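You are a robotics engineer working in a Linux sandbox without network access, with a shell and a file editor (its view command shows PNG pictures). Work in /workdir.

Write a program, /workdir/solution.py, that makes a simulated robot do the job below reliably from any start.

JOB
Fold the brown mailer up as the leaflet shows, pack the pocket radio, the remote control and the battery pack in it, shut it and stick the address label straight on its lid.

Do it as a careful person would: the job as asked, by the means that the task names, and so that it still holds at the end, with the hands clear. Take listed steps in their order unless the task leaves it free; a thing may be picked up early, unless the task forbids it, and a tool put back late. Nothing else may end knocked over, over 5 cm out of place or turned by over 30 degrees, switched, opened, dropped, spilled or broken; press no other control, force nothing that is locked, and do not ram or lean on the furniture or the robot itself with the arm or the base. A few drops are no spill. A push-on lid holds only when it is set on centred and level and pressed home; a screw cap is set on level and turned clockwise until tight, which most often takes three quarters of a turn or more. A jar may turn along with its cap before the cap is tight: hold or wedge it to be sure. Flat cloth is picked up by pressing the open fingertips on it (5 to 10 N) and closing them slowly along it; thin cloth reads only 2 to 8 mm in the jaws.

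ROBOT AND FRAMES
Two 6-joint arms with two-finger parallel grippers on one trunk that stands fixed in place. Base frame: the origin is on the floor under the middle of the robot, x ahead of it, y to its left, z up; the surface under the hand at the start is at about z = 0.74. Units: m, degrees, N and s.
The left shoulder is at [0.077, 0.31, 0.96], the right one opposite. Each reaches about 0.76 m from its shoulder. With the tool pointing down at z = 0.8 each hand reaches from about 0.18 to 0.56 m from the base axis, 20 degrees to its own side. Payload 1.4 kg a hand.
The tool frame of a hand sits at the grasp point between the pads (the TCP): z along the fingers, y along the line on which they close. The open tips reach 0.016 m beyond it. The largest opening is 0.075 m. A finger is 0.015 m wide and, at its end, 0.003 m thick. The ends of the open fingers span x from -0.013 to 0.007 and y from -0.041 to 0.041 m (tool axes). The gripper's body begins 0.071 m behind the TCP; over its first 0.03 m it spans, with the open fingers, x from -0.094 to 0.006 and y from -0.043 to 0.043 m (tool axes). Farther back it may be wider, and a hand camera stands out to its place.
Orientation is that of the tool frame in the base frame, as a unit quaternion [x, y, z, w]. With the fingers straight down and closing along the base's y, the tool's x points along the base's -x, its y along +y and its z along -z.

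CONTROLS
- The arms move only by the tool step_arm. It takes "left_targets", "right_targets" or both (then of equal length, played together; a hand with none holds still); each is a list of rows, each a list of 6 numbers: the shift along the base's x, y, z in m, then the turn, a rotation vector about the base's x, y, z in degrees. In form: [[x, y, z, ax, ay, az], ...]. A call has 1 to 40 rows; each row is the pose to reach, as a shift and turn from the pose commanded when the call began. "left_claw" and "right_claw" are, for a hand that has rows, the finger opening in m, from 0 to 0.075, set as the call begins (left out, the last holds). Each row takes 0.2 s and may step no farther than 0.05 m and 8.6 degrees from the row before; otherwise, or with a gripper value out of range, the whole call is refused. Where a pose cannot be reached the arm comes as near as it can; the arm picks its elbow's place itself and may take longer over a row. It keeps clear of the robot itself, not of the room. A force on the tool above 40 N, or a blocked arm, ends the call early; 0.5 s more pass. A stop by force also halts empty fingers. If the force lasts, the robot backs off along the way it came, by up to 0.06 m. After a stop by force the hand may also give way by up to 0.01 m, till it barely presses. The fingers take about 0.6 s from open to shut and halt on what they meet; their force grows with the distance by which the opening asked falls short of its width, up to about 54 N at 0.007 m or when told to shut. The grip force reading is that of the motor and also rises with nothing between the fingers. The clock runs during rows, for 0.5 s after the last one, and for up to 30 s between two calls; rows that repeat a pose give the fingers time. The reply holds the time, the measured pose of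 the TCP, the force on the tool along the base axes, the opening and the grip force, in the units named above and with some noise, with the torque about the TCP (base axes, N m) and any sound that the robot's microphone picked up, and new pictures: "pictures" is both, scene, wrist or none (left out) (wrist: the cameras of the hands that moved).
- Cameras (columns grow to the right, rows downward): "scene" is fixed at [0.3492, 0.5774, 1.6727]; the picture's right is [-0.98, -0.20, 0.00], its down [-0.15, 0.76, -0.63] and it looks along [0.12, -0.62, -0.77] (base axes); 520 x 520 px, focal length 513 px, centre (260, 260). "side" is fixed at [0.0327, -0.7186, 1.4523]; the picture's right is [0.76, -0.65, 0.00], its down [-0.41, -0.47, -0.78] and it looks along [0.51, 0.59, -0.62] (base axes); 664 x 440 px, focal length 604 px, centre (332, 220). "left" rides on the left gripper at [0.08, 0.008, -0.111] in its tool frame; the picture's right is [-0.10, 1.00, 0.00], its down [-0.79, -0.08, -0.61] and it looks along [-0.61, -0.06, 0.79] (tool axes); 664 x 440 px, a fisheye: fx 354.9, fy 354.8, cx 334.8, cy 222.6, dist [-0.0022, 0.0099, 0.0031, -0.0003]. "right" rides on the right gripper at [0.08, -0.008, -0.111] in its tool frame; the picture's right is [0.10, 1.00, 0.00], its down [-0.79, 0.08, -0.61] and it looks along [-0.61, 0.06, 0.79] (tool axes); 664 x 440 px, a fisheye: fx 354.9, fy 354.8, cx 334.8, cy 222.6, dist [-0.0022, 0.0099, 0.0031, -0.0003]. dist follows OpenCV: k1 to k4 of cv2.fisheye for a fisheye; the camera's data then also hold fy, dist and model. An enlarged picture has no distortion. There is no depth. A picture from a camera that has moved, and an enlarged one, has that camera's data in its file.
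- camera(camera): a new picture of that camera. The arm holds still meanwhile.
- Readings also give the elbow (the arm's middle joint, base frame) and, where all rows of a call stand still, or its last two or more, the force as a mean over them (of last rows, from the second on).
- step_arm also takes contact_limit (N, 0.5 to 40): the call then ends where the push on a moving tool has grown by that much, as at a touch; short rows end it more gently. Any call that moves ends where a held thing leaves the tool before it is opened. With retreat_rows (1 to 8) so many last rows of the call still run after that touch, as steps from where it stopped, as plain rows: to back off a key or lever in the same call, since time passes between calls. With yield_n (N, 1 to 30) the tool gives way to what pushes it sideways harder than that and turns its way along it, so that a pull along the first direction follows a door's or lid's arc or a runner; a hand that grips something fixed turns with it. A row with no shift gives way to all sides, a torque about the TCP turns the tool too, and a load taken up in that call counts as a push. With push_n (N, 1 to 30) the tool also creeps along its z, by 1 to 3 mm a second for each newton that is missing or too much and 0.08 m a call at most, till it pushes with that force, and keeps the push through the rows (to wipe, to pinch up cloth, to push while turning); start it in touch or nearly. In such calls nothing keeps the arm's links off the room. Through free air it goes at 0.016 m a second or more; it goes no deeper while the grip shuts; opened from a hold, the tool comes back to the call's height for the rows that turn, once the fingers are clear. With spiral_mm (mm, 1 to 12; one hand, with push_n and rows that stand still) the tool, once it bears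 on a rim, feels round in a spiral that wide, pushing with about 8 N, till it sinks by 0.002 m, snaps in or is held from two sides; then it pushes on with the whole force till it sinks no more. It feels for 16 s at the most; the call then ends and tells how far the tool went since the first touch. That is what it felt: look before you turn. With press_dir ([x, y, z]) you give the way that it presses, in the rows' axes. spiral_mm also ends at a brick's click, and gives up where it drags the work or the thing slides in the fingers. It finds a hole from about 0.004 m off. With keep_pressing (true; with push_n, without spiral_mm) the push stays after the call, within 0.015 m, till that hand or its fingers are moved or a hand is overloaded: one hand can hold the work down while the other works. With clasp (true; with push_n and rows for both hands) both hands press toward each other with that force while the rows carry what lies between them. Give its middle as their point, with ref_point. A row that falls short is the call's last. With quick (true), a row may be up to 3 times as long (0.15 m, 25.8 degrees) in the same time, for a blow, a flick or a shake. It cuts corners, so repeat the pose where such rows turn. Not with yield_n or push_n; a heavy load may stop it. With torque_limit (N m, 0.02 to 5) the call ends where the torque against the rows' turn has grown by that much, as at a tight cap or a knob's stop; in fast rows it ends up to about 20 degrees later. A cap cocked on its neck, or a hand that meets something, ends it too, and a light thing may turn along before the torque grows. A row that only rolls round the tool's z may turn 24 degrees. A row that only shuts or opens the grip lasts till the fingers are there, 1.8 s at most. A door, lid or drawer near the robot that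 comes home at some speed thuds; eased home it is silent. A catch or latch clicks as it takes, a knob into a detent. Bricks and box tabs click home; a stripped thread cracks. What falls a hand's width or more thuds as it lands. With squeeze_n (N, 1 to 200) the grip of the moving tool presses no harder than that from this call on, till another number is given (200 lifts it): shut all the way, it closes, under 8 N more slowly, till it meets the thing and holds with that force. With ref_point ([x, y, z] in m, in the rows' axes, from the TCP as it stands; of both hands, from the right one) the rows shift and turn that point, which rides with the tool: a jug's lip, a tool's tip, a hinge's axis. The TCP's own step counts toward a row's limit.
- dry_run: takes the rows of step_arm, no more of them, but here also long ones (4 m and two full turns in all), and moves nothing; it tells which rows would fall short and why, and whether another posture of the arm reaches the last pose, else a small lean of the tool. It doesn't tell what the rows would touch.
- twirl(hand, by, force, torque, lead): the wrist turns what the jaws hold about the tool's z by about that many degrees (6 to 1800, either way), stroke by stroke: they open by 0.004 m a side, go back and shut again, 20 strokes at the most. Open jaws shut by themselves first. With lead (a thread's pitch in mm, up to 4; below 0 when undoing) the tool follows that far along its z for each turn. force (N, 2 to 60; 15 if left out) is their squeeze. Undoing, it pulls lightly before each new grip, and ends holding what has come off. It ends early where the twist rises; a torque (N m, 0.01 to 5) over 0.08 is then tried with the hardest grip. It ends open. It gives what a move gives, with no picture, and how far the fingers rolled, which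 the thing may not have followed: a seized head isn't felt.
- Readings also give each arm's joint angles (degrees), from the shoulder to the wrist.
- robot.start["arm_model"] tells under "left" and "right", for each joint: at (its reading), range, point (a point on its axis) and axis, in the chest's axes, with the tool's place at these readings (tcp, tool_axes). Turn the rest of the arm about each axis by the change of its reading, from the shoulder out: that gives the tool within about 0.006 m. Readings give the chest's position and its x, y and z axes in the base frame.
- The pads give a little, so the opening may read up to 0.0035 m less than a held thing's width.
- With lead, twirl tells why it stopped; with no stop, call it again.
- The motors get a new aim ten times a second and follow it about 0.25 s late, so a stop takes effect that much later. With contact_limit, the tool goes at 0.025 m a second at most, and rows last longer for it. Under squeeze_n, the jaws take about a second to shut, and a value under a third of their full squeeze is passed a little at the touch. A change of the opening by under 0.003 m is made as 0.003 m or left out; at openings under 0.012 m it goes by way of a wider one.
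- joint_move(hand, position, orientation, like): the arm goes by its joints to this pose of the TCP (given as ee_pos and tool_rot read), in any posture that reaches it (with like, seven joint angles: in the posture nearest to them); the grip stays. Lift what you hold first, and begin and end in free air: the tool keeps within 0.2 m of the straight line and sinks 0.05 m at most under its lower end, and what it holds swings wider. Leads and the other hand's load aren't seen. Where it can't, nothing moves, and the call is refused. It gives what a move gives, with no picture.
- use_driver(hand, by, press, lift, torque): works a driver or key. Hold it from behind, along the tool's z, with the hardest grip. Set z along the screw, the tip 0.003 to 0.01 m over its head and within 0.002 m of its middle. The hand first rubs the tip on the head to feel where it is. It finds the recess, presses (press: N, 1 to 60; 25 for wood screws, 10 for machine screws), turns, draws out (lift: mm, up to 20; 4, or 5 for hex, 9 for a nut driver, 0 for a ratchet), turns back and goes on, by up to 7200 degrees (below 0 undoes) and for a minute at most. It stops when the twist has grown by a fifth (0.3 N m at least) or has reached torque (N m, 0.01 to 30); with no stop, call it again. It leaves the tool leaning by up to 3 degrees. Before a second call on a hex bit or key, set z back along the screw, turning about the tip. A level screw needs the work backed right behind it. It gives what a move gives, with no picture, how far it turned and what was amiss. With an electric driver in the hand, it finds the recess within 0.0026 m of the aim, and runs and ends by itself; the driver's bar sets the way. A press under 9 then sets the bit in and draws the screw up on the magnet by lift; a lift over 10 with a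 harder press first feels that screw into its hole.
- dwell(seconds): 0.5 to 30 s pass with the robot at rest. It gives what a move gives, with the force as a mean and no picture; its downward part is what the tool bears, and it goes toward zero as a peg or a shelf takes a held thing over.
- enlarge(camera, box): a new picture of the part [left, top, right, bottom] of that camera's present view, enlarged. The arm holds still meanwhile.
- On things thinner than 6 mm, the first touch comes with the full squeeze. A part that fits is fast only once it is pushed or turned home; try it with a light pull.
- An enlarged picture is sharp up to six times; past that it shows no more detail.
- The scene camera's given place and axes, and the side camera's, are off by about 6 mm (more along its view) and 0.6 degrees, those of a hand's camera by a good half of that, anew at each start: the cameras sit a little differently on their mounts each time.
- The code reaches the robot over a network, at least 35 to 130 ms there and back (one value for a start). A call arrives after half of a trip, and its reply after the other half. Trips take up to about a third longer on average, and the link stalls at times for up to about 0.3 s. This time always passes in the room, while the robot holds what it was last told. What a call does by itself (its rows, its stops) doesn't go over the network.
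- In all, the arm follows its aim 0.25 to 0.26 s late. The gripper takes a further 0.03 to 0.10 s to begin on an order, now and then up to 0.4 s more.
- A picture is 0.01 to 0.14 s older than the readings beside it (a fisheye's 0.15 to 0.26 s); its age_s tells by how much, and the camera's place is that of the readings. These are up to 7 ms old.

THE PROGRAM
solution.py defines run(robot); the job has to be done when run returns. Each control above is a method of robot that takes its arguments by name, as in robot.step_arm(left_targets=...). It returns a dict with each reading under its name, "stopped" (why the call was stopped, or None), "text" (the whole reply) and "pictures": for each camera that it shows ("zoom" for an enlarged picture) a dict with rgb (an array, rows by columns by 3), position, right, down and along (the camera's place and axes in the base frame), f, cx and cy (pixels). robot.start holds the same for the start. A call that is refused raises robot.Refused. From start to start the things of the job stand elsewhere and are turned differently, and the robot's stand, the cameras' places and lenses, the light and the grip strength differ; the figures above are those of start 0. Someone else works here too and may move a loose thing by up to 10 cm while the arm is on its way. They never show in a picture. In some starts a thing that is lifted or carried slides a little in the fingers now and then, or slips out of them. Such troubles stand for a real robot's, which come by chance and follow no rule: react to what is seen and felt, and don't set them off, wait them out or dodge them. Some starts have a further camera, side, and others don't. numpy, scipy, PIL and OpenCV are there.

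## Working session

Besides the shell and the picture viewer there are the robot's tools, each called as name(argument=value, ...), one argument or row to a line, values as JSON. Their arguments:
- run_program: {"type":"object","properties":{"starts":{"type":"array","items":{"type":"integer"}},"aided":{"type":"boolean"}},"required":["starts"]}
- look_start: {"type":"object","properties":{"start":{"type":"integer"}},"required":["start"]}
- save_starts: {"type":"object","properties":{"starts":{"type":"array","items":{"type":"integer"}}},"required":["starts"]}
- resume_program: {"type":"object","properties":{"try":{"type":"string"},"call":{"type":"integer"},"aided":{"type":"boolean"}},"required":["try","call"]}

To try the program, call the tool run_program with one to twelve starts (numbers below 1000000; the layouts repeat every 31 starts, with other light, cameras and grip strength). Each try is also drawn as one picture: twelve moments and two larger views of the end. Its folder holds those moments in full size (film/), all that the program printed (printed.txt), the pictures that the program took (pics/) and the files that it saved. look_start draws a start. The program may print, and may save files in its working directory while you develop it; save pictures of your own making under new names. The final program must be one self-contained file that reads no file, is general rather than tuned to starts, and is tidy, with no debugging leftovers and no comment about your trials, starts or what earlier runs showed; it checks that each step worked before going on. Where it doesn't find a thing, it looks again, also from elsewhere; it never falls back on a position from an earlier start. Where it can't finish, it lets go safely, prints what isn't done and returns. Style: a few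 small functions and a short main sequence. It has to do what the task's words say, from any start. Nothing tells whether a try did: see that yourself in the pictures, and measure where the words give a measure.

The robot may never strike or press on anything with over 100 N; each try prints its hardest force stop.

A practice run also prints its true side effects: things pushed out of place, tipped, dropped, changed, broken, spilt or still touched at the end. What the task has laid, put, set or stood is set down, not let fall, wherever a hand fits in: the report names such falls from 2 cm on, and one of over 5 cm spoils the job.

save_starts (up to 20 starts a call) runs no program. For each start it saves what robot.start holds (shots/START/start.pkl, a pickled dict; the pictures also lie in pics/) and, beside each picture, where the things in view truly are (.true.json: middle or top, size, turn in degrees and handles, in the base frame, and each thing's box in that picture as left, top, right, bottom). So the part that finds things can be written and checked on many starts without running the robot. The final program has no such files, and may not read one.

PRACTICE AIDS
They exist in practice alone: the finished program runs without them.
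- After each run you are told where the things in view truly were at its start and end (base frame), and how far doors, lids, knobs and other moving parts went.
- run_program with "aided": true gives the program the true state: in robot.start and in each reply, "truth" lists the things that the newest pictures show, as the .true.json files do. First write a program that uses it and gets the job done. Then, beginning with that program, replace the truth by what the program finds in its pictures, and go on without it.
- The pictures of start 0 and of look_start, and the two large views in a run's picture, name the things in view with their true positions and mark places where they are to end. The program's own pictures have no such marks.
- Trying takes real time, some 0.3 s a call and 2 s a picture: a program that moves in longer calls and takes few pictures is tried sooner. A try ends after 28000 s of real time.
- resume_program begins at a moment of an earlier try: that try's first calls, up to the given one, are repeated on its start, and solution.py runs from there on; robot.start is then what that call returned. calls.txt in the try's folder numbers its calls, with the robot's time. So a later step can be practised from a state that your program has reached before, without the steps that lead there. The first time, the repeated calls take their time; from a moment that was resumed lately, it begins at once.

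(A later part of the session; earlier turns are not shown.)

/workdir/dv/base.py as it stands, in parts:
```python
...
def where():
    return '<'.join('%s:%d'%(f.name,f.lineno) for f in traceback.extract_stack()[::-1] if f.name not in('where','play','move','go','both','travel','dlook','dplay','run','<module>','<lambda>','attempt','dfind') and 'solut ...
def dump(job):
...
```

run_program(
  starts=[14,0],
  aided=true,
)

```text
start 14: the program ran to its end; ended at 283 s after 174 calls; force stops 0; side effects: none; picture: runs/111_start14/film.png
truly, at the start (base frame, m): brown mailer middle [0.376, -0.081, 0.741], turned -82.0 degrees; pocket radio middle [0.334, 0.216, 0.748], turned -82.0 degrees; brown mailer inside top [0.38, -0.08, 0.743], turned -82.0 degrees; remote control middle [0.462, 0.275, 0.748], turned -116.0 degrees; battery pack middle [0.545, 0.192, 0.748], turned -96.0 degrees; address label middle [0.449, -0.428, 0.815], turned -71.0 degrees; brown mailer front wall middle [0.289, -0.093, 0.741], turned to 0.0 degrees (shut 90.0, open 0.0); brown mailer right front ear middle [0.306, -0.21, 0.741], turned to -0.0 degrees (shut 90.0, open 0.0); brown mailer right outer wall middle [0.393, -0.212, 0.741], turned to -0.0 degrees (shut 90.0, open 0.0); brown mailer left front ear middle [0.274, 0.025, 0.741], turned to -0.0 degrees (shut 90.0, open 0.0); brown mailer right wall top middle [0.398, -0.249, 0.741], turned to 0.0 degrees (shut 90.0, open 0.0); brown mailer back wall middle [0.463, -0.069, 0.741], turned to -0.0 degrees (shut 90.0, open 0.0); brown mailer left outer wall middle [0.358, 0.05, 0.741], turned to -0.0 degrees (shut 90.0, open 0.0); brown mailer right back ear middle [0.477, -0.187, 0.741], turned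 to 0.0 degrees (shut 90.0, open 0.0); brown mailer right inner wall middle [0.403, -0.286, 0.741], turned to 0.0 degrees (shut 90.0, open 0.0); brown mailer left wall top middle [0.353, 0.087, 0.741], turned to 0.0 degrees (shut 90.0, open 0.0)
truly, at the end (base frame, m): brown mailer middle [0.396, -0.099, 0.741], turned -84.0 degrees; pocket radio middle [0.334, 0.216, 0.748], turned -82.0 degrees; brown mailer inside top [0.4, -0.099, 0.743], turned -84.0 degrees; remote control middle [0.462, 0.275, 0.748], turned -116.0 degrees; battery pack middle [0.545, 0.192, 0.748], turned -96.0 degrees; address label middle [0.449, -0.428, 0.815], turned -71.0 degrees; brown mailer right front ear middle [0.334, -0.218, 0.772], turned to -44.9 degrees (shut 90.0, open 0.0); brown mailer left inner wall middle [0.375, 0.106, 0.742], turned to -0.0 degrees (shut 90.0, open 0.0); brown mailer left wall top middle [0.379, 0.07, 0.742], turned to -0.0 degrees (shut 90.0, open 0.0); brown mailer left front ear middle [0.311, 0.004, 0.772], turned to -44.9 degrees (shut 90.0, open 0.0); brown mailer right wall top middle [0.414, -0.268, 0.742], turned to -0.1 degrees (shut 90.0, open 0.0); brown mailer right inner wall middle [0.418, -0.305, 0.742], turned to -0.1 degrees (shut 90.0, open 0.0); brown mailer left outer wall middle [0.382, 0.033, 0.742], turned to 0.0 degrees (shut 90.0, open 0.0); brown mailer right outer wall middle [0.41, -0.231, 0.742], turned to 0.1 degrees (shut 90.0, open 0.0); brown mailer left back ear middle [0.459, 0.027, 0.766], turned to 0.8 degrees (shut 90.0, open 0.0); brown mailer left lid wing middle [0.514, 0.026, 0.834], turned to 1.1 degrees (shut 90.0, open 0.0)
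truly, parts that move: brown mailer front wall turns from 90 (shut) to 0 (open) degrees: 0 at the start, -2 to 161.9 on the way, 84.6 at the end; brown mailer right front ear turns from 90 (shut) to 0 (open) degrees: -0 at the start, -78.9 to 0.3 on the way, -44.9 at the end; brown mailer right outer wall turns from 90 (shut) to 0 (open) degrees: -0 at the start, -0 to 0.6 on the way, 0.1 at the end; brown mailer left front ear turns from 90 (shut) to 0 (open) degrees: -0 at the start, -78.9 to -0 on the way, -44.9 at the end; brown mailer right wall top turns from 90 (shut) to 0 (open) degrees: 0 at the start, -0.1 to 0 on the way, -0.1 at the end; brown mailer back wall turns from 90 (shut) to 0 (open) degrees: -0 at the start, -0.2 to 109.5 on the way, 48.8 at the end; brown mailer left outer wall turns from 90 (shut) to 0 (open) degrees: -0 at the start, -0 to 0.7 on the way, 0 at the end; brown mailer right back ear turns from 90 (shut) to 0 (open) degrees: 0 at the start, 0 to 0.3 on the way, 0.3 at the end
all done 174 calls

start 0: the program ran to its end; ended at 87 s after 66 calls; force stops 0; side effects: none; picture: runs/111_start0/film.png
truly, at the start (base frame, m): brown mailer middle [0.453, -0.14, 0.741], turned -129.0 degrees; pocket radio middle [0.407, 0.209, 0.748], turned -94.0 degrees; brown mailer inside top [0.456, -0.143, 0.743], turned -129.0 degrees; remote control middle [0.486, 0.251, 0.748], turned -89.0 degrees; battery pack middle [0.594, 0.232, 0.748], turned -75.0 degrees; address label middle [0.534, -0.466, 0.815], turned -98.0 degrees; brown mailer right front ear middle [0.311, -0.179, 0.741], turned to -0.0 degrees (shut 90.0, open 0.0); brown mailer right outer wall middle [0.37, -0.244, 0.741], turned to -0.0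 degrees (shut 90.0, open 0.0); brown mailer right wall top middle [0.346, -0.273, 0.741], turned to -0.0 degrees (shut 90.0, open 0.0); brown mailer front wall middle [0.384, -0.085, 0.741], turned to 0.0 degrees (shut 90.0, open 0.0); brown mailer right inner wall middle [0.323, -0.301, 0.741], turned to 0.0 degrees (shut 90.0, open 0.0); brown mailer right back ear middle [0.446, -0.287, 0.741], turned to 0.0 degrees (shut 90.0, open 0.0); brown mailer back wall middle [0.521, -0.195, 0.741], turned to -0.0 degrees (shut 90.0, open 0.0); brown mailer left front ear middle [0.459, 0.007, 0.741], turned to -0.0 degrees (shut 90.0, open 0.0); brown mailer left outer wall middle [0.535, -0.037, 0.741], turned to -0.0 degrees (shut 90.0, open 0.0); brown mailer right lid wing middle [0.518, -0.337, 0.741], turned to 0.0 degrees (shut 90.0, open 0.0)
truly, at the end (base frame, m): brown mailer middle [0.432, -0.106, 0.742], turned -101.0 degrees; pocket radio middle [0.407, 0.209, 0.748], turned -94.0 degrees; brown mailer inside top [0.436, -0.107, 0.743], turned -101.0 degrees; remote control middle [0.486, 0.251, 0.748], turned -89.0 degrees; battery pack middle [0.594, 0.232, 0.748], turned -75.0 degrees; address label middle [0.534, -0.466, 0.815], turned -98.0 degrees; brown mailer right outer wall middle [0.408, -0.237, 0.742], turned to 0.0 degrees (shut 90.0, open 0.0); brown mailer left front ear middle [0.37, 0.027, 0.742], turned to 0.0 degrees (shut 90.0, open 0.0); brown mailer left outer wall middle [0.457, 0.024, 0.742], turned to 0.0 degrees (shut 90.0, open 0.0); brown mailer right back ear middle [0.495, -0.239, 0.742], turned to 0.1 degrees (shut 90.0, open 0.0); brown mailer right wall top middle [0.401, -0.273, 0.742], turned to -0.0 degrees (shut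 90.0, open 0.0); brown mailer left wall top middle [0.464, 0.06, 0.742], turned to -0.0 degrees (shut 90.0, open 0.0); brown mailer front wall middle [0.346, -0.09, 0.742], turned to 0.1 degrees (shut 90.0, open 0.0); brown mailer right front ear middle [0.325, -0.207, 0.742], turned to 0.1 degrees (shut 90.0, open 0.0); brown mailer right inner wall middle [0.394, -0.309, 0.742], turned to -0.0 degrees (shut 90.0, open 0.0); brown mailer back wall middle [0.519, -0.123, 0.742], turned to 0.0 degrees (shut 90.0, open 0.0)
truly, parts that move: brown mailer right front ear turns from 90 (shut) to 0 (open) degrees: -0 at the start, -0 to 0.1 on the way, 0.1 at the end; brown mailer right outer wall turns from 90 (shut) to 0 (open) degrees: -0 at the start, -0 to -0 on the way, 0 at the end; brown mailer right wall top turns from 90 (shut) to 0 (open) degrees: -0 at the start, -0 to -0 on the way, -0 at the end; brown mailer front wall turns from 90 (shut) to 0 (open) degrees: 0 at the start, 0 to 0.1 on the way, 0.1 at the end; brown mailer right inner wall turns from 90 (shut) to 0 (open) degrees: 0 at the start, 0 to 0 on the way, -0 at the end; brown mailer right back ear turns from 90 (shut) to 0 (open) degrees: 0 at the start, 0 to 0.1 on the way, 0.1 at the end; brown mailer back wall turns from 90 (shut) to 0 (open) degrees: -0 at the start, -0 to -0 on the way, 0 at the end; brown mailer left front ear turns from 90 (shut) to 0 (open) degrees: -0 at the start, -0 to -0 on the way, 0 at the end
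FAILED 1 lay_out the mailer would not slide into place
```

```bash
cd /workdir && grep -hv "^  #" runs/111_start14/log.txt | cut -c1-260; echo; tail -n +14 runs/111_start0/log.txt | grep -v "travel\|step_back" | cut -c1-220 | head -40
```

```text
STEP 0 survey
FIND 0 3 remote control [ 463.3  274.5 -116.4] [ 1.3 -0.5 -0.4]
FIND 0 3 pocket radio [337.4 216.7 -82.9] [ 3.4  0.7 -0.9]
FIND 0 3 battery pack [549.2 192.2 -96.5] [ 4.2  0.2 -0.5]
FIND 1 5 address label [ 450.9 -433.8  -71.9] [ 1.9 -5.8 -0.9]
MARK 1 call 38 t 50.4 real 55 pics 22
STEP 1 lay_out
LOOK 2 #41 lay_out:840<drive:1109 m0.95 0.2s [376.5 -82.8 -82.5] > [377.4 -83.1 -82.4] err [ 1.4 -2.1 -0.4] 
LOOK 3 #50 lay_out:840<drive:1109 m0.95 0.2s [ 381.  -103.1  -90. ] > [379.2 -91.  -83.8] err [ 1.2 -2.   0.2] 
LOOK 4 #59 lay_out:840<drive:1109 m0.95 0.2s [ 381. -101.  -90.] > [380.3 -92.  -84.2] err [ 2.3 -2.  -0.2] 
MARK 2 call 60 t 76.1 real 78 pics 28
STEP 2 raise_front
LOOK 5 #72 raise_front:919<drive:1109 m0.95 0.2s [380.3 -92.  -84.2] > [378.  -92.7 -84.4] err [ 2.  -2.7 -0.4] fr=12>3(?)~1
LOOK 6 #84 raise_front:919<drive:1109 m0.95 0.2s [378.  -92.7 -84.4] > [375.6 -93.4 -85.2] err [ 1.6 -1.4 -0.2] fr=12>3(?)~1
LOOK 7 #96 raise_front:919<drive:1109 m0.95 0.2s [375.6 -93.4 -85.2] > [373.1 -95.  -85.8] err [ 2.1 -2.  -0.8] fr=12>5(?)~2
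LOOK 8 #108 raise_front:919<drive:1109 m0.96 0.2s [373.1 -95.  -85.8] > [372.1 -95.2 -85.8] err [ 1.1 -2.2  0.2] fr=12>14(?)~2
LOOK 9 #121 raise_front:919<drive:1109 m0.96 0.2s [372.1 -95.2 -85.8] > [376.  -88.9 -86. ] err [ 1.  -2.9 -0. ] fr=44>49(?)~0
MARK 3 call 127 t 203.3 real 179 pics 38
STEP 3 raise_back
LOOK 10 #131 steady:945<slide:940<raise_back:961<drive:1109 m0.95 0.1s [321.  -98.9 -95. ] > [319.1 -95.  -95.5] err [ 1.1 -2.  -0.5] fr=80>80(80)~4
LOOK 11 #154 steady:945<slide:940<raise_back:993<drive:1109 m0.99 0.1s [385. -95. -92.] > [386.  -93.9 -91.8] err [ 2.  -0.9  0.2] fr=80>75(80)~0 ba=49>50(48)~0
MARK 4 call 155 t 247.2 real 235 pics 40
STEP 4 overbend_front
LOOK 12 #173 overbend_front:1029<drive:1109 m0.95 0.3s [386.  -93.9 -91.8] > [ 396.7 -101.2  -84.3] err [ 0.7 -2.2 -0.3] fr=87>86(?)~1 ba=50>51(?)~0 Lfrea=-45>-45(-45)~1 Rfrea=-45>-45(-45)~1
MARK 5 call 174 t 283.3 real 270 pics 42

  #26 t37 find:764<survey:781<drive:1109 R[196 160 169]>[197 160 167] o75.0 f[0 0 1] s1  
  #28 t38 find:764<survey:781<drive:1109 R[102 186 169]>[101 186 169] o75.0 f[0 0 0] s4  
FIND 1 2 address label [ 528.6 -479.7  -98.6] [ -5.4 -13.7  -0.6]
MARK 1 call 30 t 39.7 real 44 pics 18
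STEP 1 lay_out
LOOK 2 #33 lay_out:840<drive:1109 m0.98 0.2s [ 446.8 -149.4 -129.6] > [ 447.7 -150.  -129.5] err [ -5.3 -10.   -0.5] 
  #34 t44 drag_flat:828<lay_out:844<drive:1109 L[-87 -36 113]>[-85 -35 114] o0.0 f[0 0 0] s7 R[ 87  26 113]>[ 87  26 111] o0.0 f[1 0 1] s3  
  #35 t45 press:739<drag_flat:829<lay_out:844<drive:1109 L[-87 -36  18]>[-85 -35  17] o0.0 f[0 0 0] s1 R[87 26 18]>[87 25 15] o0.0 f[1 0 1] s2  
  #36 t46 press:740<drag_flat:829<lay_out:844<drive:1109 L[-87 -36   1]>[-85 -36   6] o0.0 f[ 0  1 -2] s3 R[87 26  1]>[88 25  4] o0.0 f[-2  0 -4] s5  
  #37 t47 press:741<drag_flat:829<lay_out:844<drive:1109 L[-87 -36   6]>[-84 -37   5] o0.0 f[ 0 -1 -4] s6 R[87 26  4]>[88 25  3] o0.0 f[ 0  0 -6] s5  
  #38 t51 drag_flat:830<lay_out:844<drive:1109 L[ -61 -125    3]>[ -69 -112    4] o0.0 f[ 0 -7  0] s5 R[33 33  3]>[63 21  2] o0.0 f[-10   2 -16] s14  
  #39 t53 drag_flat:831<lay_out:844<drive:1109 L[ -61 -125  113]>[ -62 -126  113] o0.0 f[ 0 -1  2] s2 R[ 33  33 113]>[ 37  34 111] o0.0 f[0 0 1] s3  
LOOK 3 #42 lay_out:840<drive:1109 m0.96 0.3s [ 426. -110.  -90.] > [ 426.2 -117.7 -105.8] err [-4.8 -9.7 -0.8] 
  #43 t57 drag_flat:828<lay_out:844<drive:1109 L[-91 -18 113]>[-92 -18 114] o0.0 f[ 0  0 -1] s8 R[ 91   8 113]>[ 92   6 113] o0.0 f[0 0 0] s5  
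  #44 t58 press:739<drag_flat:829<lay_out:844<drive:1109 L[-91 -18  18]>[-90 -17  20] o0.0 f[ 0  0 -1] s1 R[91  8 18]>[91  6 18] o0.0 f[0 0 0] s3  
  #45 t59 press:740<drag_flat:829<lay_out:844<drive:1109 L[-91 -18   1]>[-89 -18   4] o0.0 f[ 0  0 -2] s4 R[91  8  1]>[91  6  4] o0.0 f[-2  2 -4] s5  
  #46 t60 press:741<drag_flat:829<lay_out:844<drive:1109 L[-91 -18   4]>[-90 -19   4] o0.0 f[ 0  0 -5] s5 R[91  8  4]>[92  6  4] o0.0 f[ 0  0 -6] s4  
  #47 t63 drag_flat:830<lay_out:844<drive:1109 L[-83 -42   3]>[-89 -21   4] o0.0 f[-1 -6 -1] s6 R[86 32  3]>[92  7  2] o0.0 f[ -4   6 -14] s12  
  #48 t65 drag_flat:831<lay_out:844<drive:1109 L[-83 -42 113]>[-84 -41 110] o0.0 f[ 0 -1  1] s2 R[ 86  32 113]>[ 86  30 114] o0.0 f[0 1 0] s1  
LOOK 4 #51 lay_out:840<drive:1109 m0.97 0.3s [ 426.  -117.7  -90. ] > [ 426.7 -116.6 -103.8] err [-5.3 -9.6 -0.8] 
  #52 t68 drag_flat:828<lay_out:844<drive:1109 L[-91 -16 113]>[-92 -17 115] o0.0 f[0 0 0] s5 R[ 91   6 113]>[ 92   5 112] o0.0 f[1 0 1] s5  
  #53 t69 press:739<drag_flat:829<lay_out:844<drive:1109 L[-91 -16  18]>[-90 -17  19] o0.0 f[0 0 0] s2 R[91  6 18]>[92  5 16] o0.0 f[ 1 -1  1] s2  
  #54 t70 press:740<drag_flat:829<lay_out:844<drive:1109 L[-91 -16   1]>[-90 -18   4] o0.0 f[ 0  0 -1] s3 R[91  6  1]>[91  5  4] o0.0 f[-2  2 -4] s5  
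  #55 t72 press:741<drag_flat:829<lay_out:844<drive:1109 L[-91 -16   4]>[-90 -19   4] o0.0 f[ 0 -1 -5] s3 R[91  6  4]>[92  4  4] o0.0 f[ 0  0 -6] s5  
  #56 t74 drag_flat:830<lay_out:844<drive:1109 L[-85 -38   3]>[-89 -20   4] o0.0 f[-1 -4 -2] s7 R[87 27  3]>[92  5  2] o0.0 f[ -3   5 -12] s11  
  #57 t76 drag_flat:831<lay_out:844<drive:1109 L[-85 -38 113]>[-87 -40 109] o0.0 f[ 0 -1  3] s1 R[ 87  27 113]>[ 86  26 112] o0.0 f[1 0 1] s2  
LOOK 5 #60 lay_out:840<drive:1109 m0.96 0.3s [ 426.  -116.6  -90. ] > [ 426.2 -117.  -102.9] err [ -4.8 -10.   -0.9] 
  #61 t79 drag_flat:828<lay_out:844<drive:1109 L[-91 -15 113]>[-91 -17 114] o0.0 f[0 0 0] s6 R[ 91   5 113]>[ 92   5 112] o0.0 f[0 0 1] s1  
  #62 t80 press:739<drag_flat:829<lay_out:844<drive:1109 L[-91 -15  18]>[-91 -18  18] o0.0 f[ 0 -1  0] s1 R[91  5 18]>[91  5 18] o0.0 f[ 0  0 -1] s1  
  #63 t82 press:740<drag_flat:829<lay_out:844<drive:1109 L[-91 -15   1]>[-90 -17   4] o0.0 f[ 0  0 -1] s3 R[91  5  1]>[91  4  4] o0.0 f[-2  2 -4] s5  
  #64 t83 press:741<drag_flat:829<lay_out:844<drive:1109 L[-91 -15   4]>[-91 -17   4] o0.0 f[ 0 -1 -5] s3 R[91  5  4]>[91  4  4] o0.0 f[ 0  0 -6] s6  
  #65 t85 drag_flat:830<lay_out:844<drive:1109 L[-86 -36   3]>[-89 -18   4] o0.0 f[-1 -4 -3] s6 R[88 25  3]>[91  5  2] o0.0 f[ -3   5 -12] s12  
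  #66 t87 drag_flat:831<lay_out:844<drive:1109 L[-86 -36 113]>[-87 -35 112] o0.0 f[1 0 1] s2 R[ 88  25 113]>[ 88  25 113] o0.0 f[0 1 0] s3  
FAILED the mailer would not slide into place
```

```bash
cd /workdir && sed -i "s/'attempt','dfind')/'attempt','dfind','drive')/" dv/base.py; awk '/STEP 2/,/STEP 4/' runs/111_start14/log.txt | grep "^  #" | sed 's/<drive:1109//; s/<raise_front:9..//' | cut -c1-150 | awk 'NR<=9 || (NR>27)' | grep -v step_back | head -90; cat exp/s1.py | head -30
```

```text
  #61 t80 pry_front:856 R[ 60 -87  69]>[ 60 -87  69] o75.0 f[ 0  1 -1] s2  
  #62 t81 pry_front:857 R[ 60 -87  15]>[ 61 -88  15] o75.0 f[ 0  0 -2] s2  
  #63 t82 pry_front:858 R[ 60 -87   1]>[ 60 -88   5] o74.8 f[-2  2 -8] s10  
  #64 t83 pry_front:860 R[ 60 -87   5]>[ 62 -89   4] o75.0 f[  0   0 -19] s17  
  #65 t85 pry_front:861 R[ 60 -85   5]>[ 61 -89   4] o72.0 f[  0   1 -20] s19  
  #66 t87 pry_front:866 R[ 61 -89  11]>[ 61 -91  11] o69.7 f[  0  -4 -18] s20  
  #67 t90 pry_front:866 R[ 61 -83  26]>[ 62 -80  21] o53.8 f[  0  -3 -17] s14  
  #68 t92 pry_front:868 R[ 61 -83  26]>[ 60 -88  31] o74.8 f[ 0  1 -4] s4  
  #69 t94 pry_front:869 R[ 61 -99  82]>[ 62 -98  82] o74.8 f[ 0  0 -1] s2  
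  #92 t135 pry_front:868 R[ 72 -83  26]>[ 71 -90  32] o75.0 f[ 0  1 -4] s2  
  #93 t136 pry_front:869 R[ 72 -99  82]>[ 72 -99  83] o75.0 f[ 0  0 -2] s3  
  #97 t143 pry_front:856 R[ 60 -87  69]>[ 61 -86  68] o75.0 f[0 0 0] s3  
  #98 t144 pry_front:857 R[ 60 -87  15]>[ 61 -89  14] o75.0 f[ 0  0 -1] s2  
  #99 t146 pry_front:858 R[ 60 -87   1]>[ 61 -89   5] o74.8 f[-2  2 -8] s11  
  #100 t147 pry_front:860 R[ 60 -87   5]>[ 62 -90   4] o74.8 f[  0   0 -19] s17  
  #101 t148 pry_front:861 R[ 60 -85   5]>[ 62 -90   4] o70.8 f[  0   0 -20] s23  
  #102 t151 pry_front:866 R[ 62 -89  11]>[ 62 -91  11] o68.6 f[  0  -3 -19] s22  
  #103 t154 pry_front:866 R[ 62 -83  25]>[ 63 -83  25] o63.0 f[  0  -3 -18] s16  
  #104 t156 pry_front:868 R[ 62 -83  25]>[ 62 -88  30] o74.8 f[ 0  1 -3] s4  
  #105 t158 pry_front:869 R[ 62 -99  82]>[ 62 -99  82] o75.0 f[0 0 0] s2  
  #109 t165 pinch_front:887 R[  60 -113   80]>[  61 -113   79] o40.3 f[ 1 -1  2] s2  
  #110 t166 pinch_front:888 R[  60 -112   30]>[  62 -112   29] o40.3 f[ 1 -2  4] s2  
  #111 t167 pinch_front:889 R[  60 -107   11]>[  62 -110   10] o40.3 f[ 0  1 -2] s8  
  #112 t173 pinch_front:890 R[  60 -107   11]>[ 57 -97  14] o21.3 f[ 2 -4  4] s7  
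  #113 t176 pinch_front:892 R[ 60 -91  44]>[ 60 -88  46] o8.7 f[ 1 -2 -1] s3  
  #114 t178 pinch_front:893 R[ 60 -68  57]>[ 57 -66  59] o2.2 f[ 1 -1 -3] s6  
  #115 t182 raise_front:914 R[ 60 -54  61]>[ 58 -48  62] o2.2 f[ 1 -2 -3] s5  
  #116 t184 raise_front:915 R[ 60 -92  47]>[ 55 -75  58] o2.2 f[ 0 -2 -4] s6  
  #117 t186 let_go:734 R[ 60 -92  47]>[ 60 -92  48] o50.4 f[ 0  0 -1] s1  
  #118 t187 let_go:735 R[ 60 -92  97]>[ 61 -92  98] o50.4 f[-1  0 -1] s2  
  #122 t194 pinch_front:887 R[ 60 -81  81]>[ 60 -82  81] o43.1 f[0 0 0] s1  
  #123 t195 pinch_front:888 R[ 60 -80  32]>[ 59 -82  31] o43.1 f[0 0 0] s2  
  #124 t196 pinch_front:889 R[ 60 -74  12]>[ 63 -80  11] o43.1 f[-2  3 -6] s4  
  #125 t200 pinch_front:890 R[ 60 -74  12]>[ 56 -62  18] o2.5 f[ 2 -3  0] s2  
  #126 t202 pinch_front:893 R[ 60 -58  23]>[ 59 -62  21] o2.0 f[ 2 -1 -1] s3  
  #128 t204 slide:936<raise_back:961 R[ 59 -58  22]>[ 55 -58  23] o2.0 f[ 1 -1  1] s2  
  #129 t206 slide:938<raise_back:961 R[ 59 -58  22]>[ 55 -56  24] o2.0 f[ 2 -2  2] s5  
  #130 t207 steady:944<slide:940<raise_back:961 R[ 59 -58  22]>[ 58 -63  19] o2.0 f[ 4 -3 -3] s4  
  #132 t211 hold_down:952<raise_back:962 L[-90 155 128]>[-91 155 129] o0.0 f[ 1  0 -1] s7  
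  #133 t212 hold_down:953<raise_back:962 L[-50 155  93]>[-50 153  94] o0.0 f[0 0 0] s9  
  #134 t213 press:739<hold_down:954<raise_back:962 L[-50 155  18]>[-49 153  19] o0.0 f[0 0 0] s2  
  #135 t214 press:740<hold_down:954<raise_back:962 L[-50 155   1]>[-49 154   8] o0.0 f[ 2  1 -2] s4  
  #136 t216 press:741<hold_down:954<raise_back:962 L[-50 155   8]>[-52 154   5] o0.0 f[  0  -1 -17] s17  
  #137 t217 raise_back:972 R[ 63 -53  33]>[ 62 -57  33] o2.0 f[1 1 0] s3  
  #138 t218 raise_back:974 R[ 63 -46  58]>[ 65 -46  60] o2.0 f[-2  8 -4] s8  
  #139 t219 raise_back:974 R[ 63 -31  83]>[ 68 -33  82] o2.2 f[-1  8 -3] s9  
  #140 t221 raise_back:974 R[ 63  -9 103]>[ 72 -16 101] o2.2 f[-2 10 -5] s10  
  #141 t222 raise_back:974 R[ 63  18 118]>[ 74   7 119] o2.2 f[-3 12 -9] s11  
  #142 t223 raise_back:974 R[ 63  46 126]>[ 70  72 126] o2.2 f[-1  7 -7] s7  
  #143 t224 raise_back:974 R[ 63  74 127]>[ 70  70 124] o2.2 f[-1  4 -9] s8  
  #144 t226 raise_back:974 R[ 63  93 124]>[ 69  84 124] o2.2 f[ -1   5 -10] s11  
  #145 t227 raise_back:974 R[ 63 106 119]>[ 67 111 118] o2.2 f[ -1   3 -11] s10  
  #146 t230 raise_back:981 R[ 63 106 119]>[ 67 111 119] o2.2 f[ -1   2 -10] s11  
  #147 t234 raise_back:983 R[ 63 -12  97]>[ 65  -9 100] o2.0 f[-1  0 -3] s5  
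  #148 t237 raise_back:984 L[-220   40  138]>[-220   38  138] o0.0 f[0 0 1] s5  
  #149 t240 raise_back:989 R[ 61 -15  22]>[ 59 -12  25] o2.0 f[-1  0 -3] s4  
  #151 t244 slide:936<raise_back:993 R[ 63 -58  22]>[ 61 -53  26] o2.0 f[ 0 -1 -2] s3  
  #152 t245 slide:938<raise_back:993 R[ 63 -58  22]>[ 62 -57  22] o2.0 f[ 0 -1  0] s4  
  #153 t246 steady:944<slide:940<raise_back:993 R[ 63 -58  22]>[ 64 -60  18] o2.0 f[ 2 -2 -6] s10  
def drag(b,c,yaw):
    W=b.W; HL=dict(z=tilt(20,50)); HR=dict(z=tilt(20,130))
    b.go(left=[W((-120,0,120),**HL)],right=[W((120,0,120),**HR)],left_claw=0,right_claw=0)
    b.go(left=[W((-120,0,15),**HL)],right=[W((120,0,15),**HR)])
    b.go(left=[W((-120,0,2),**HL),W((-120,0,2),F=(0,0,-6),**HL)],right=[W((120,0,2),**HR),W((120,0,2),F=(0,0,-6),**HR)],step=.005)
    b.c=np.array([*c,.74]); b.M=rv([0,0,yaw])
    b.go(left=[W((-120,0,2),F=(0,0,-6),**HL)],right=[W((120,0,2),F=(0,0,-6),**HR)],step=.006,hold=1); b.show('left'); b.show('right')
    b.go(left=[W((-120,0,2),**HL),W((-120,0,100),**HL)],right=[W((120,0,2),**HR),W((120,0,100),**HR)])
    b.locate()
def press(b,h,pos,N=20,**H):
    x,y,z=pos
    b.go(**{h:[b.W((x,y,110),**H),b.W((x,y,z+12),**H)],h+'_claw':0})
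    b.go(**{h:[b.W(pos,**H),b.W(pos,F=(0,0,-N),**H)]},step=.005)
def ori(roll,pitch,y):
    """box-frame axes: start straight down with closing axis y, pitch about y's line, then lean along it"""
    R=frame((0,0,-1),y); R=R@rv([roll,0,0])@rv([0,pitch,0]); return dict(z=R[:,2],y=R[:,1])
def peek(b,h,tag='',box=(230,150,430,300),f=(0,0,0)):
    r=b.r.enlarge(camera=h,box=list(box)); o=''
    for t in r.get('truth',[]):
        if 'now' in t and abs(t['now'])>.6: o+=' %s=%.0f'%(''.join(w[:1] if w in('left','right') else w[:2] for w in t['name'].split()[2:]),t['now'])
    p,R=b.pose(h); print(tag,'tip',np.round(b.M.T@((p-b.c)*1e3+R@f),1),'rot',np.round(Rot.from_matrix(b.M.T@R@b.aim[h][1].T@b.M).as_rotvec(degrees=True),1),'F',np.round(b.M.T@b.last[h+'_ft_force']),o)

def tip(b,h,f=(0,0,0)):
    p,R=b.pose(h); return b.M.T@((p-b.c)*1e3+R@f)
def angles(b,cam,box=(130,50,530,350)):
    r=b.r.enlarge(camera=cam,box=list(box))
    return ' '.join('%s=%.0f'%(''.join(w[:1] if w in('left','right') else w[:2] for w in t['name'].split()[2:]),t['now']) for t in r.get('truth',[]) if 'now' in t and abs(t['now'])>.6)
def hold(b,h,xy,N=12,**H):
    x,y=xy
    b.go(**{h:[b.W((x,y,110),**H),b.W((x,y,18),**H)],h+'_claw':0})
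```

```bash
cd /workdir && awk '/def pinch_roll/,0' exp/s1.py | head -50; grep -n "pinch_roll" exp/e*.py | tail -8; grep -h "^  #\(7[5-9]\|8[0-1]\|8[7-9]\|9[01]\) " runs/111_start14/log.txt | sed 's/<drive:1109//; s/<raise_front:9..//' | cut -c1-100
```

```text
def pinch_roll(b,h,hinge,out,L,pitch,sy,N=20,sq=14,top=36,gap=3,share=.5,see=True):
    W=b.W; out=np.array([*out,0.]); ax=np.cross(out,[0,0,1]); f=np.array([0,-sy*37.5,0])
    def H(t,f=f): R=rv(ax*t)@frame((0,0,-1),out*sy)@rv([0,pitch,0]); return dict(z=R[:,2],y=R[:,1],f=f)
    p=np.array([*hinge,0.])+out*(L+gap-75); up=np.array([0,0,1.]); T=-ax*N*share*.075
    b.go(**{h:[W(p+up*50,**H(-2)),W(p+up*16,**H(-2))],h+'_claw':.075})
    b.go(**{h:[W(p+up*2,**H(-2))]},step=.005); z=tip(b,h,f)[2]; p=p+up*z
    b.go(**{h:[W(p,F=(0,0,-N),T=T,**H(-2))]}); o=[round(tip(b,h,f)[2],1),round(tip(b,h,-f)[2],1)]
    r=b.go(**{h:[W(p,F=(0,0,-N),T=T,**H(-2,f*.95))]*2,h+'_claw':(L-14)/1e3},squeeze_n=sq,hold=3); op=r[h+'_opening']*1e3; g=f*op/75; o+=[op]
    p=tip(b,h,g); t0=-2
    for t in sorted({10,top}):
        r=b.go(**{h:[W(p,F=(0,0,-N),T=ax*0,**H(t0,g))]*(t0<0)+[W(p,F=(0,0,-N),T=ax*.2,**H(u,g)) for u in np.linspace(t0,t,int(abs(t-t0)/2)+1)]},step=.004); t0=t
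        ok=r[h+'_opening']*1e3>L-10; o+=[t,r[h+'_opening']*1e3,angles(b,h,(180,120,480,330)) if see else '']
        if not ok: break
    b.go(**{h:[W(p,**H(t,g))],h+'_claw':.075},hold=2)
    b.go(**{h:[W(p+up*25+out*10,**H(t,g)),W(p+up*60+out*10,**H(t/3,g))]}); print((pitch,N,sq,share),*o); return ok
def regrip(b,h,hinge,out,pitch,sy,th,top,N=18,sq=12):
    """wall rests at th; inner finger on the base, roll again"""
    W=b.W; out=np.array([*out,0.]); ax=np.cross(out,[0,0,1]); f=np.array([0,-sy*37.5,0]); up=np.array([0,0,1.])
    def H(t,f=f): R=rv(ax*t)@frame((0,0,-1),out*sy)@rv([0,pitch,0]); return dict(z=R[:,2],y=R[:,1],f=f)
    p=np.array([*hinge,0.])-out*(75-67.5*cd(th)-7)
    b.go(**{h:[W(p+up*70,**H(2)),W(p+up*16,**H(2))],h+'_claw':.075})
    b.go(**{h:[W(p+up*2,**H(2))]},step=.005); p=p+up*tip(b,h,f)[2]
    b.go(**{h:[W(p,F=(0,0,-N),**H(2))]})
    r=b.go(**{h:[W(p,F=(0,0,-N),**H(2,f*.9))]*2,h+'_claw':.05},squeeze_n=sq,hold=3); op=r[h+'_opening']*1e3; g=f*op/75; print('regrip',op,angles(b,h))
    p=tip(b,h,g)
    r=b.go(**{h:[W(p,F=(0,0,-N),T=ax*.25,**H(u,g)) for u in np.linspace(2,top,int(top/3)+1)]},step=.006); print('  ',r[h+'_opening'],angles(b,h))
    b.go(**{h:[W(p,**H(top,g))],h+'_claw':.075},hold=2)
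    b.go(**{h:[W(p+up*30+out*5,**H(top/2,g)),W(p+up*70,**H(0,g))]}); print('  rest',angles(b,h))
def rise(b,h,hinge,out,L,pitch,sy,th,end=84,u=6,sq=25,N=4):
    """wall rests at th: outer pad on its edge, close while following the arc"""
    W=b.W; out=np.array([*out,0.]); ax=np.cross(out,[0,0,1]); up=np.array([0,0,1.]); c=np.array([*hinge,1.3])
    R=rv(-ax*u)@frame((0,0,-1),out*sy)@rv([0,pitch,0]); back=rv(-ax*u)@up; inw=rv(-ax*u)@-out
    low=2+6*abs(sd(pitch)); ov=L*sd(th)+1.3-low
    w=lambda t:max(3,ov/np.tan(np.radians(t+u))+3)
    P=lambda t,g,w_:W(c+L*(out*cd(t)+up*sd(t))-back*ov+inw*(w_/2-g),z=R[:,2],y=R[:,1],F=(0,0,-N*(t>th)))
    w0=min(75,w(th)+12); p,Q,F=P(th,5,w0)
    b.go(**{h:[(p+[0,0,.06],Q,F),(p+[0,0,.015],Q,F)],h+'_claw':w0/1e3}); b.go(**{h:[(p,Q,F)]},step=.005); print('rise',round(ov),round(w0),np.round(tip(b,h,(0,sy*w0/2,0))),angles(b,h))
    r=b.go(**{h:[P(th,0,w(th))],h+'_claw':0},squeeze_n=sq,hold=3); print('  ',r[h+'_opening'],np.round(tip(b,h)),angles(b,h))
    for T in np.array_split(np.arange(th+4,end+1,4),4):
        r=b.go(**{h:[P(t,0,w(t)) for t in T]},step=.006); print('  ',T[-1],r[h+'_opening'],np.round(tip(b,h)),np.round(b.M.T@r[h+'_ft_force']),angles(b,h))
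    return R
def overbend(b,h,hinge,out,pitch,sy,th,top,r=18,u=10,N=6):
    W=b.W; out=np.array([*out,0.]); ax=np.cross(out,[0,0,1]); up=np.array([0,0,1.]); c=np.array([*hinge,1.3])
    def P(t,r=r,F=0,T=0,d=0): R=rv(ax*(t-90))@frame((0,0,-1),out*sy)@rv([0,pitch,0]); return W(c+r*(out*cd(t)+up*sd(t))+out*d,z=R[:,2],y=R[:,1],F=(0,0,-F),T=ax*T)
    t0=90-u; d=67.5*sd(t0-th)/2
    b.go(**{h:[P(t0,75,d=d),P(t0,d=d)],h+'_claw':.07},step=.015)
    r_=b.go(**{h:[P(t0,d=d/2),P(t0),P(t0,F=N)],h+'_claw':0},squeeze_n=60,hold=3); print('over',r_[h+'_opening'],np.round(tip(b,h)),angles(b,h))
    r_=b.go(**{h:[P(t,F=N,T=.3) for t in np.linspace(t0,top,12)]}); print('  ',r_[h+'_opening'],np.round(tip(b,h)),angles(b,h))
    b.go(**{h:[P(t) for t in np.linspace(top,top-36,7)]}); b.go(**{h:[P(top-36)],h+'_claw':.04},hold=2); b.go(**{h:[P(top-36,90)]},step=.015); print('  rest',angles(b,h))
exp/e5.py:7:    pinch_roll(b,h,(110,54),(0,1),66,-3,-1,20,14,top=40,gap=5); b.locate(); print('  rest',angles(b,h))
  #75 t103 pry_front:858 R[ 45 -87   1]>[ 46 -88   4] o74.8 f[-1  2 -7] s7  
  #76 t104 pry_front:860 R[ 45 -87   4]>[ 46 -90   3] o74.8 f[  0   0 -18] s18  
  #77 t106 pry_front:861 R[ 45 -85   4]>[ 46 -90   3] o71.7 f[  0   0 -20] s19  
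  #78 t108 pry_front:866 R[ 45 -89  10]>[ 45 -91  10] o69.4 f[ -1  -4 -19] s22  
  #79 t112 pry_front:866 R[ 45 -83  25]>[ 46 -83  21] o53.5 f[  0  -3 -16] s15  
  #80 t114 pry_front:868 R[ 45 -83  25]>[ 45 -90  31] o74.5 f[ 0  1 -4] s1  
  #81 t115 pry_front:869 R[ 45 -99  81]>[ 45 -98  82] o74.5 f[ 0  0 -1] s4  
  #87 t124 pry_front:858 R[ 70 -87   1]>[ 70 -90   5] o74.5 f[-3  2 -9] s13  
  #88 t126 pry_front:860 R[ 70 -87   5]>[ 72 -91   5] o74.5 f[  0   0 -19] s16  
  #89 t127 pry_front:861 R[ 70 -85   5]>[ 72 -90   4] o70.8 f[  0   0 -19] s23  
  #90 t130 pry_front:866 R[ 72 -90  11]>[ 72 -91  11] o68.9 f[  0  -4 -17] s21  
  #91 t133 pry_front:866 R[ 72 -83  26]>[ 73 -83  22] o53.2 f[  0  -3 -17] s14  
```

```bash
cd /workdir && grep -h "^(-\?[0-9]*, [0-9]*, [0-9]*, " runs/0[1-5]*/printed.txt | sed 's/np.float64//g' | cut -c1-140 | tail -24
```

```text
(15, 0, 12, 10) [-127.2    3.4] [-115.8    4.2] [-74.  20.] [-58.6  40.6] frwa=1 [-1.  1. -2.]
(25, 0, 12, 10) [-128.     3.9] [-95.4  14.8] [-78.2  28.1] [-67.3  43.2] frwa=1 [-0. -0. -2.]
(15, 20, 12, 10) [-127.5    4.6] [-78.7  19.8] [-57.5  34.5] [-46.1  51.4]  [ 1. -0. -1.]
(25, 20, 12, 10) [-129.1    4.9] [-95.2  17.6] [-66.9  36. ] [-54.1  55. ]  [-1. -0. -3.]
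(25, 10, 8, 8) [-128.4    4.2] [-105.8   11.3] [-90.4  20. ] [-78.   38.4]  [-0.  0. -2.]
(5, 0, 12, 10) [-127.6    2.8] [-109.7    3.2] [-109.7    3.2] [-109.7    3.2]  [ 1. -5.  5.]
(-10, 20, 12, 0.5) 4.8 2.9 70.8 10 64.10000000000001 frwa=12
(-10, 20, 9, 0.5) 4.5 2.7 70.3 10 61.9 frwa=12
(-3, 20, 12, 0.5) 4.0 2.1 71.4 10 68.6 frwa=12
(-20, 20, 12, 0.5) 5.5 3.7 69.4 10 65.0 frwa=12
(-10, 14, 9, 0.5) 5.2 3.1 68.3 10 63.0 frwa=12
(-10, 24, 16, 0.4) 4.0 2.5 69.2 10 65.5 frwa=12
(-28, 20, 12, 0.5) 5.6 4.1 69.4 10 64.10000000000001 frwa=12
(-10, 22, 14, 0.5) 4.5 2.8 69.7 10 65.5 frwa=12 38 63.6 frwa=40
(-10, 22, 14, 0.5) 4.5 2.7 70.0 10 66.10000000000001  38 52.900000000000006 
(-10, 22, 14, 0.5) 4.3 2.7 69.2 10 65.8  38 63.3 
(-3, 20, 14, 0.5) 0.0 -3.6 68.3 10 52.6 rbaea=1 rliwi=1 frwa=63
```

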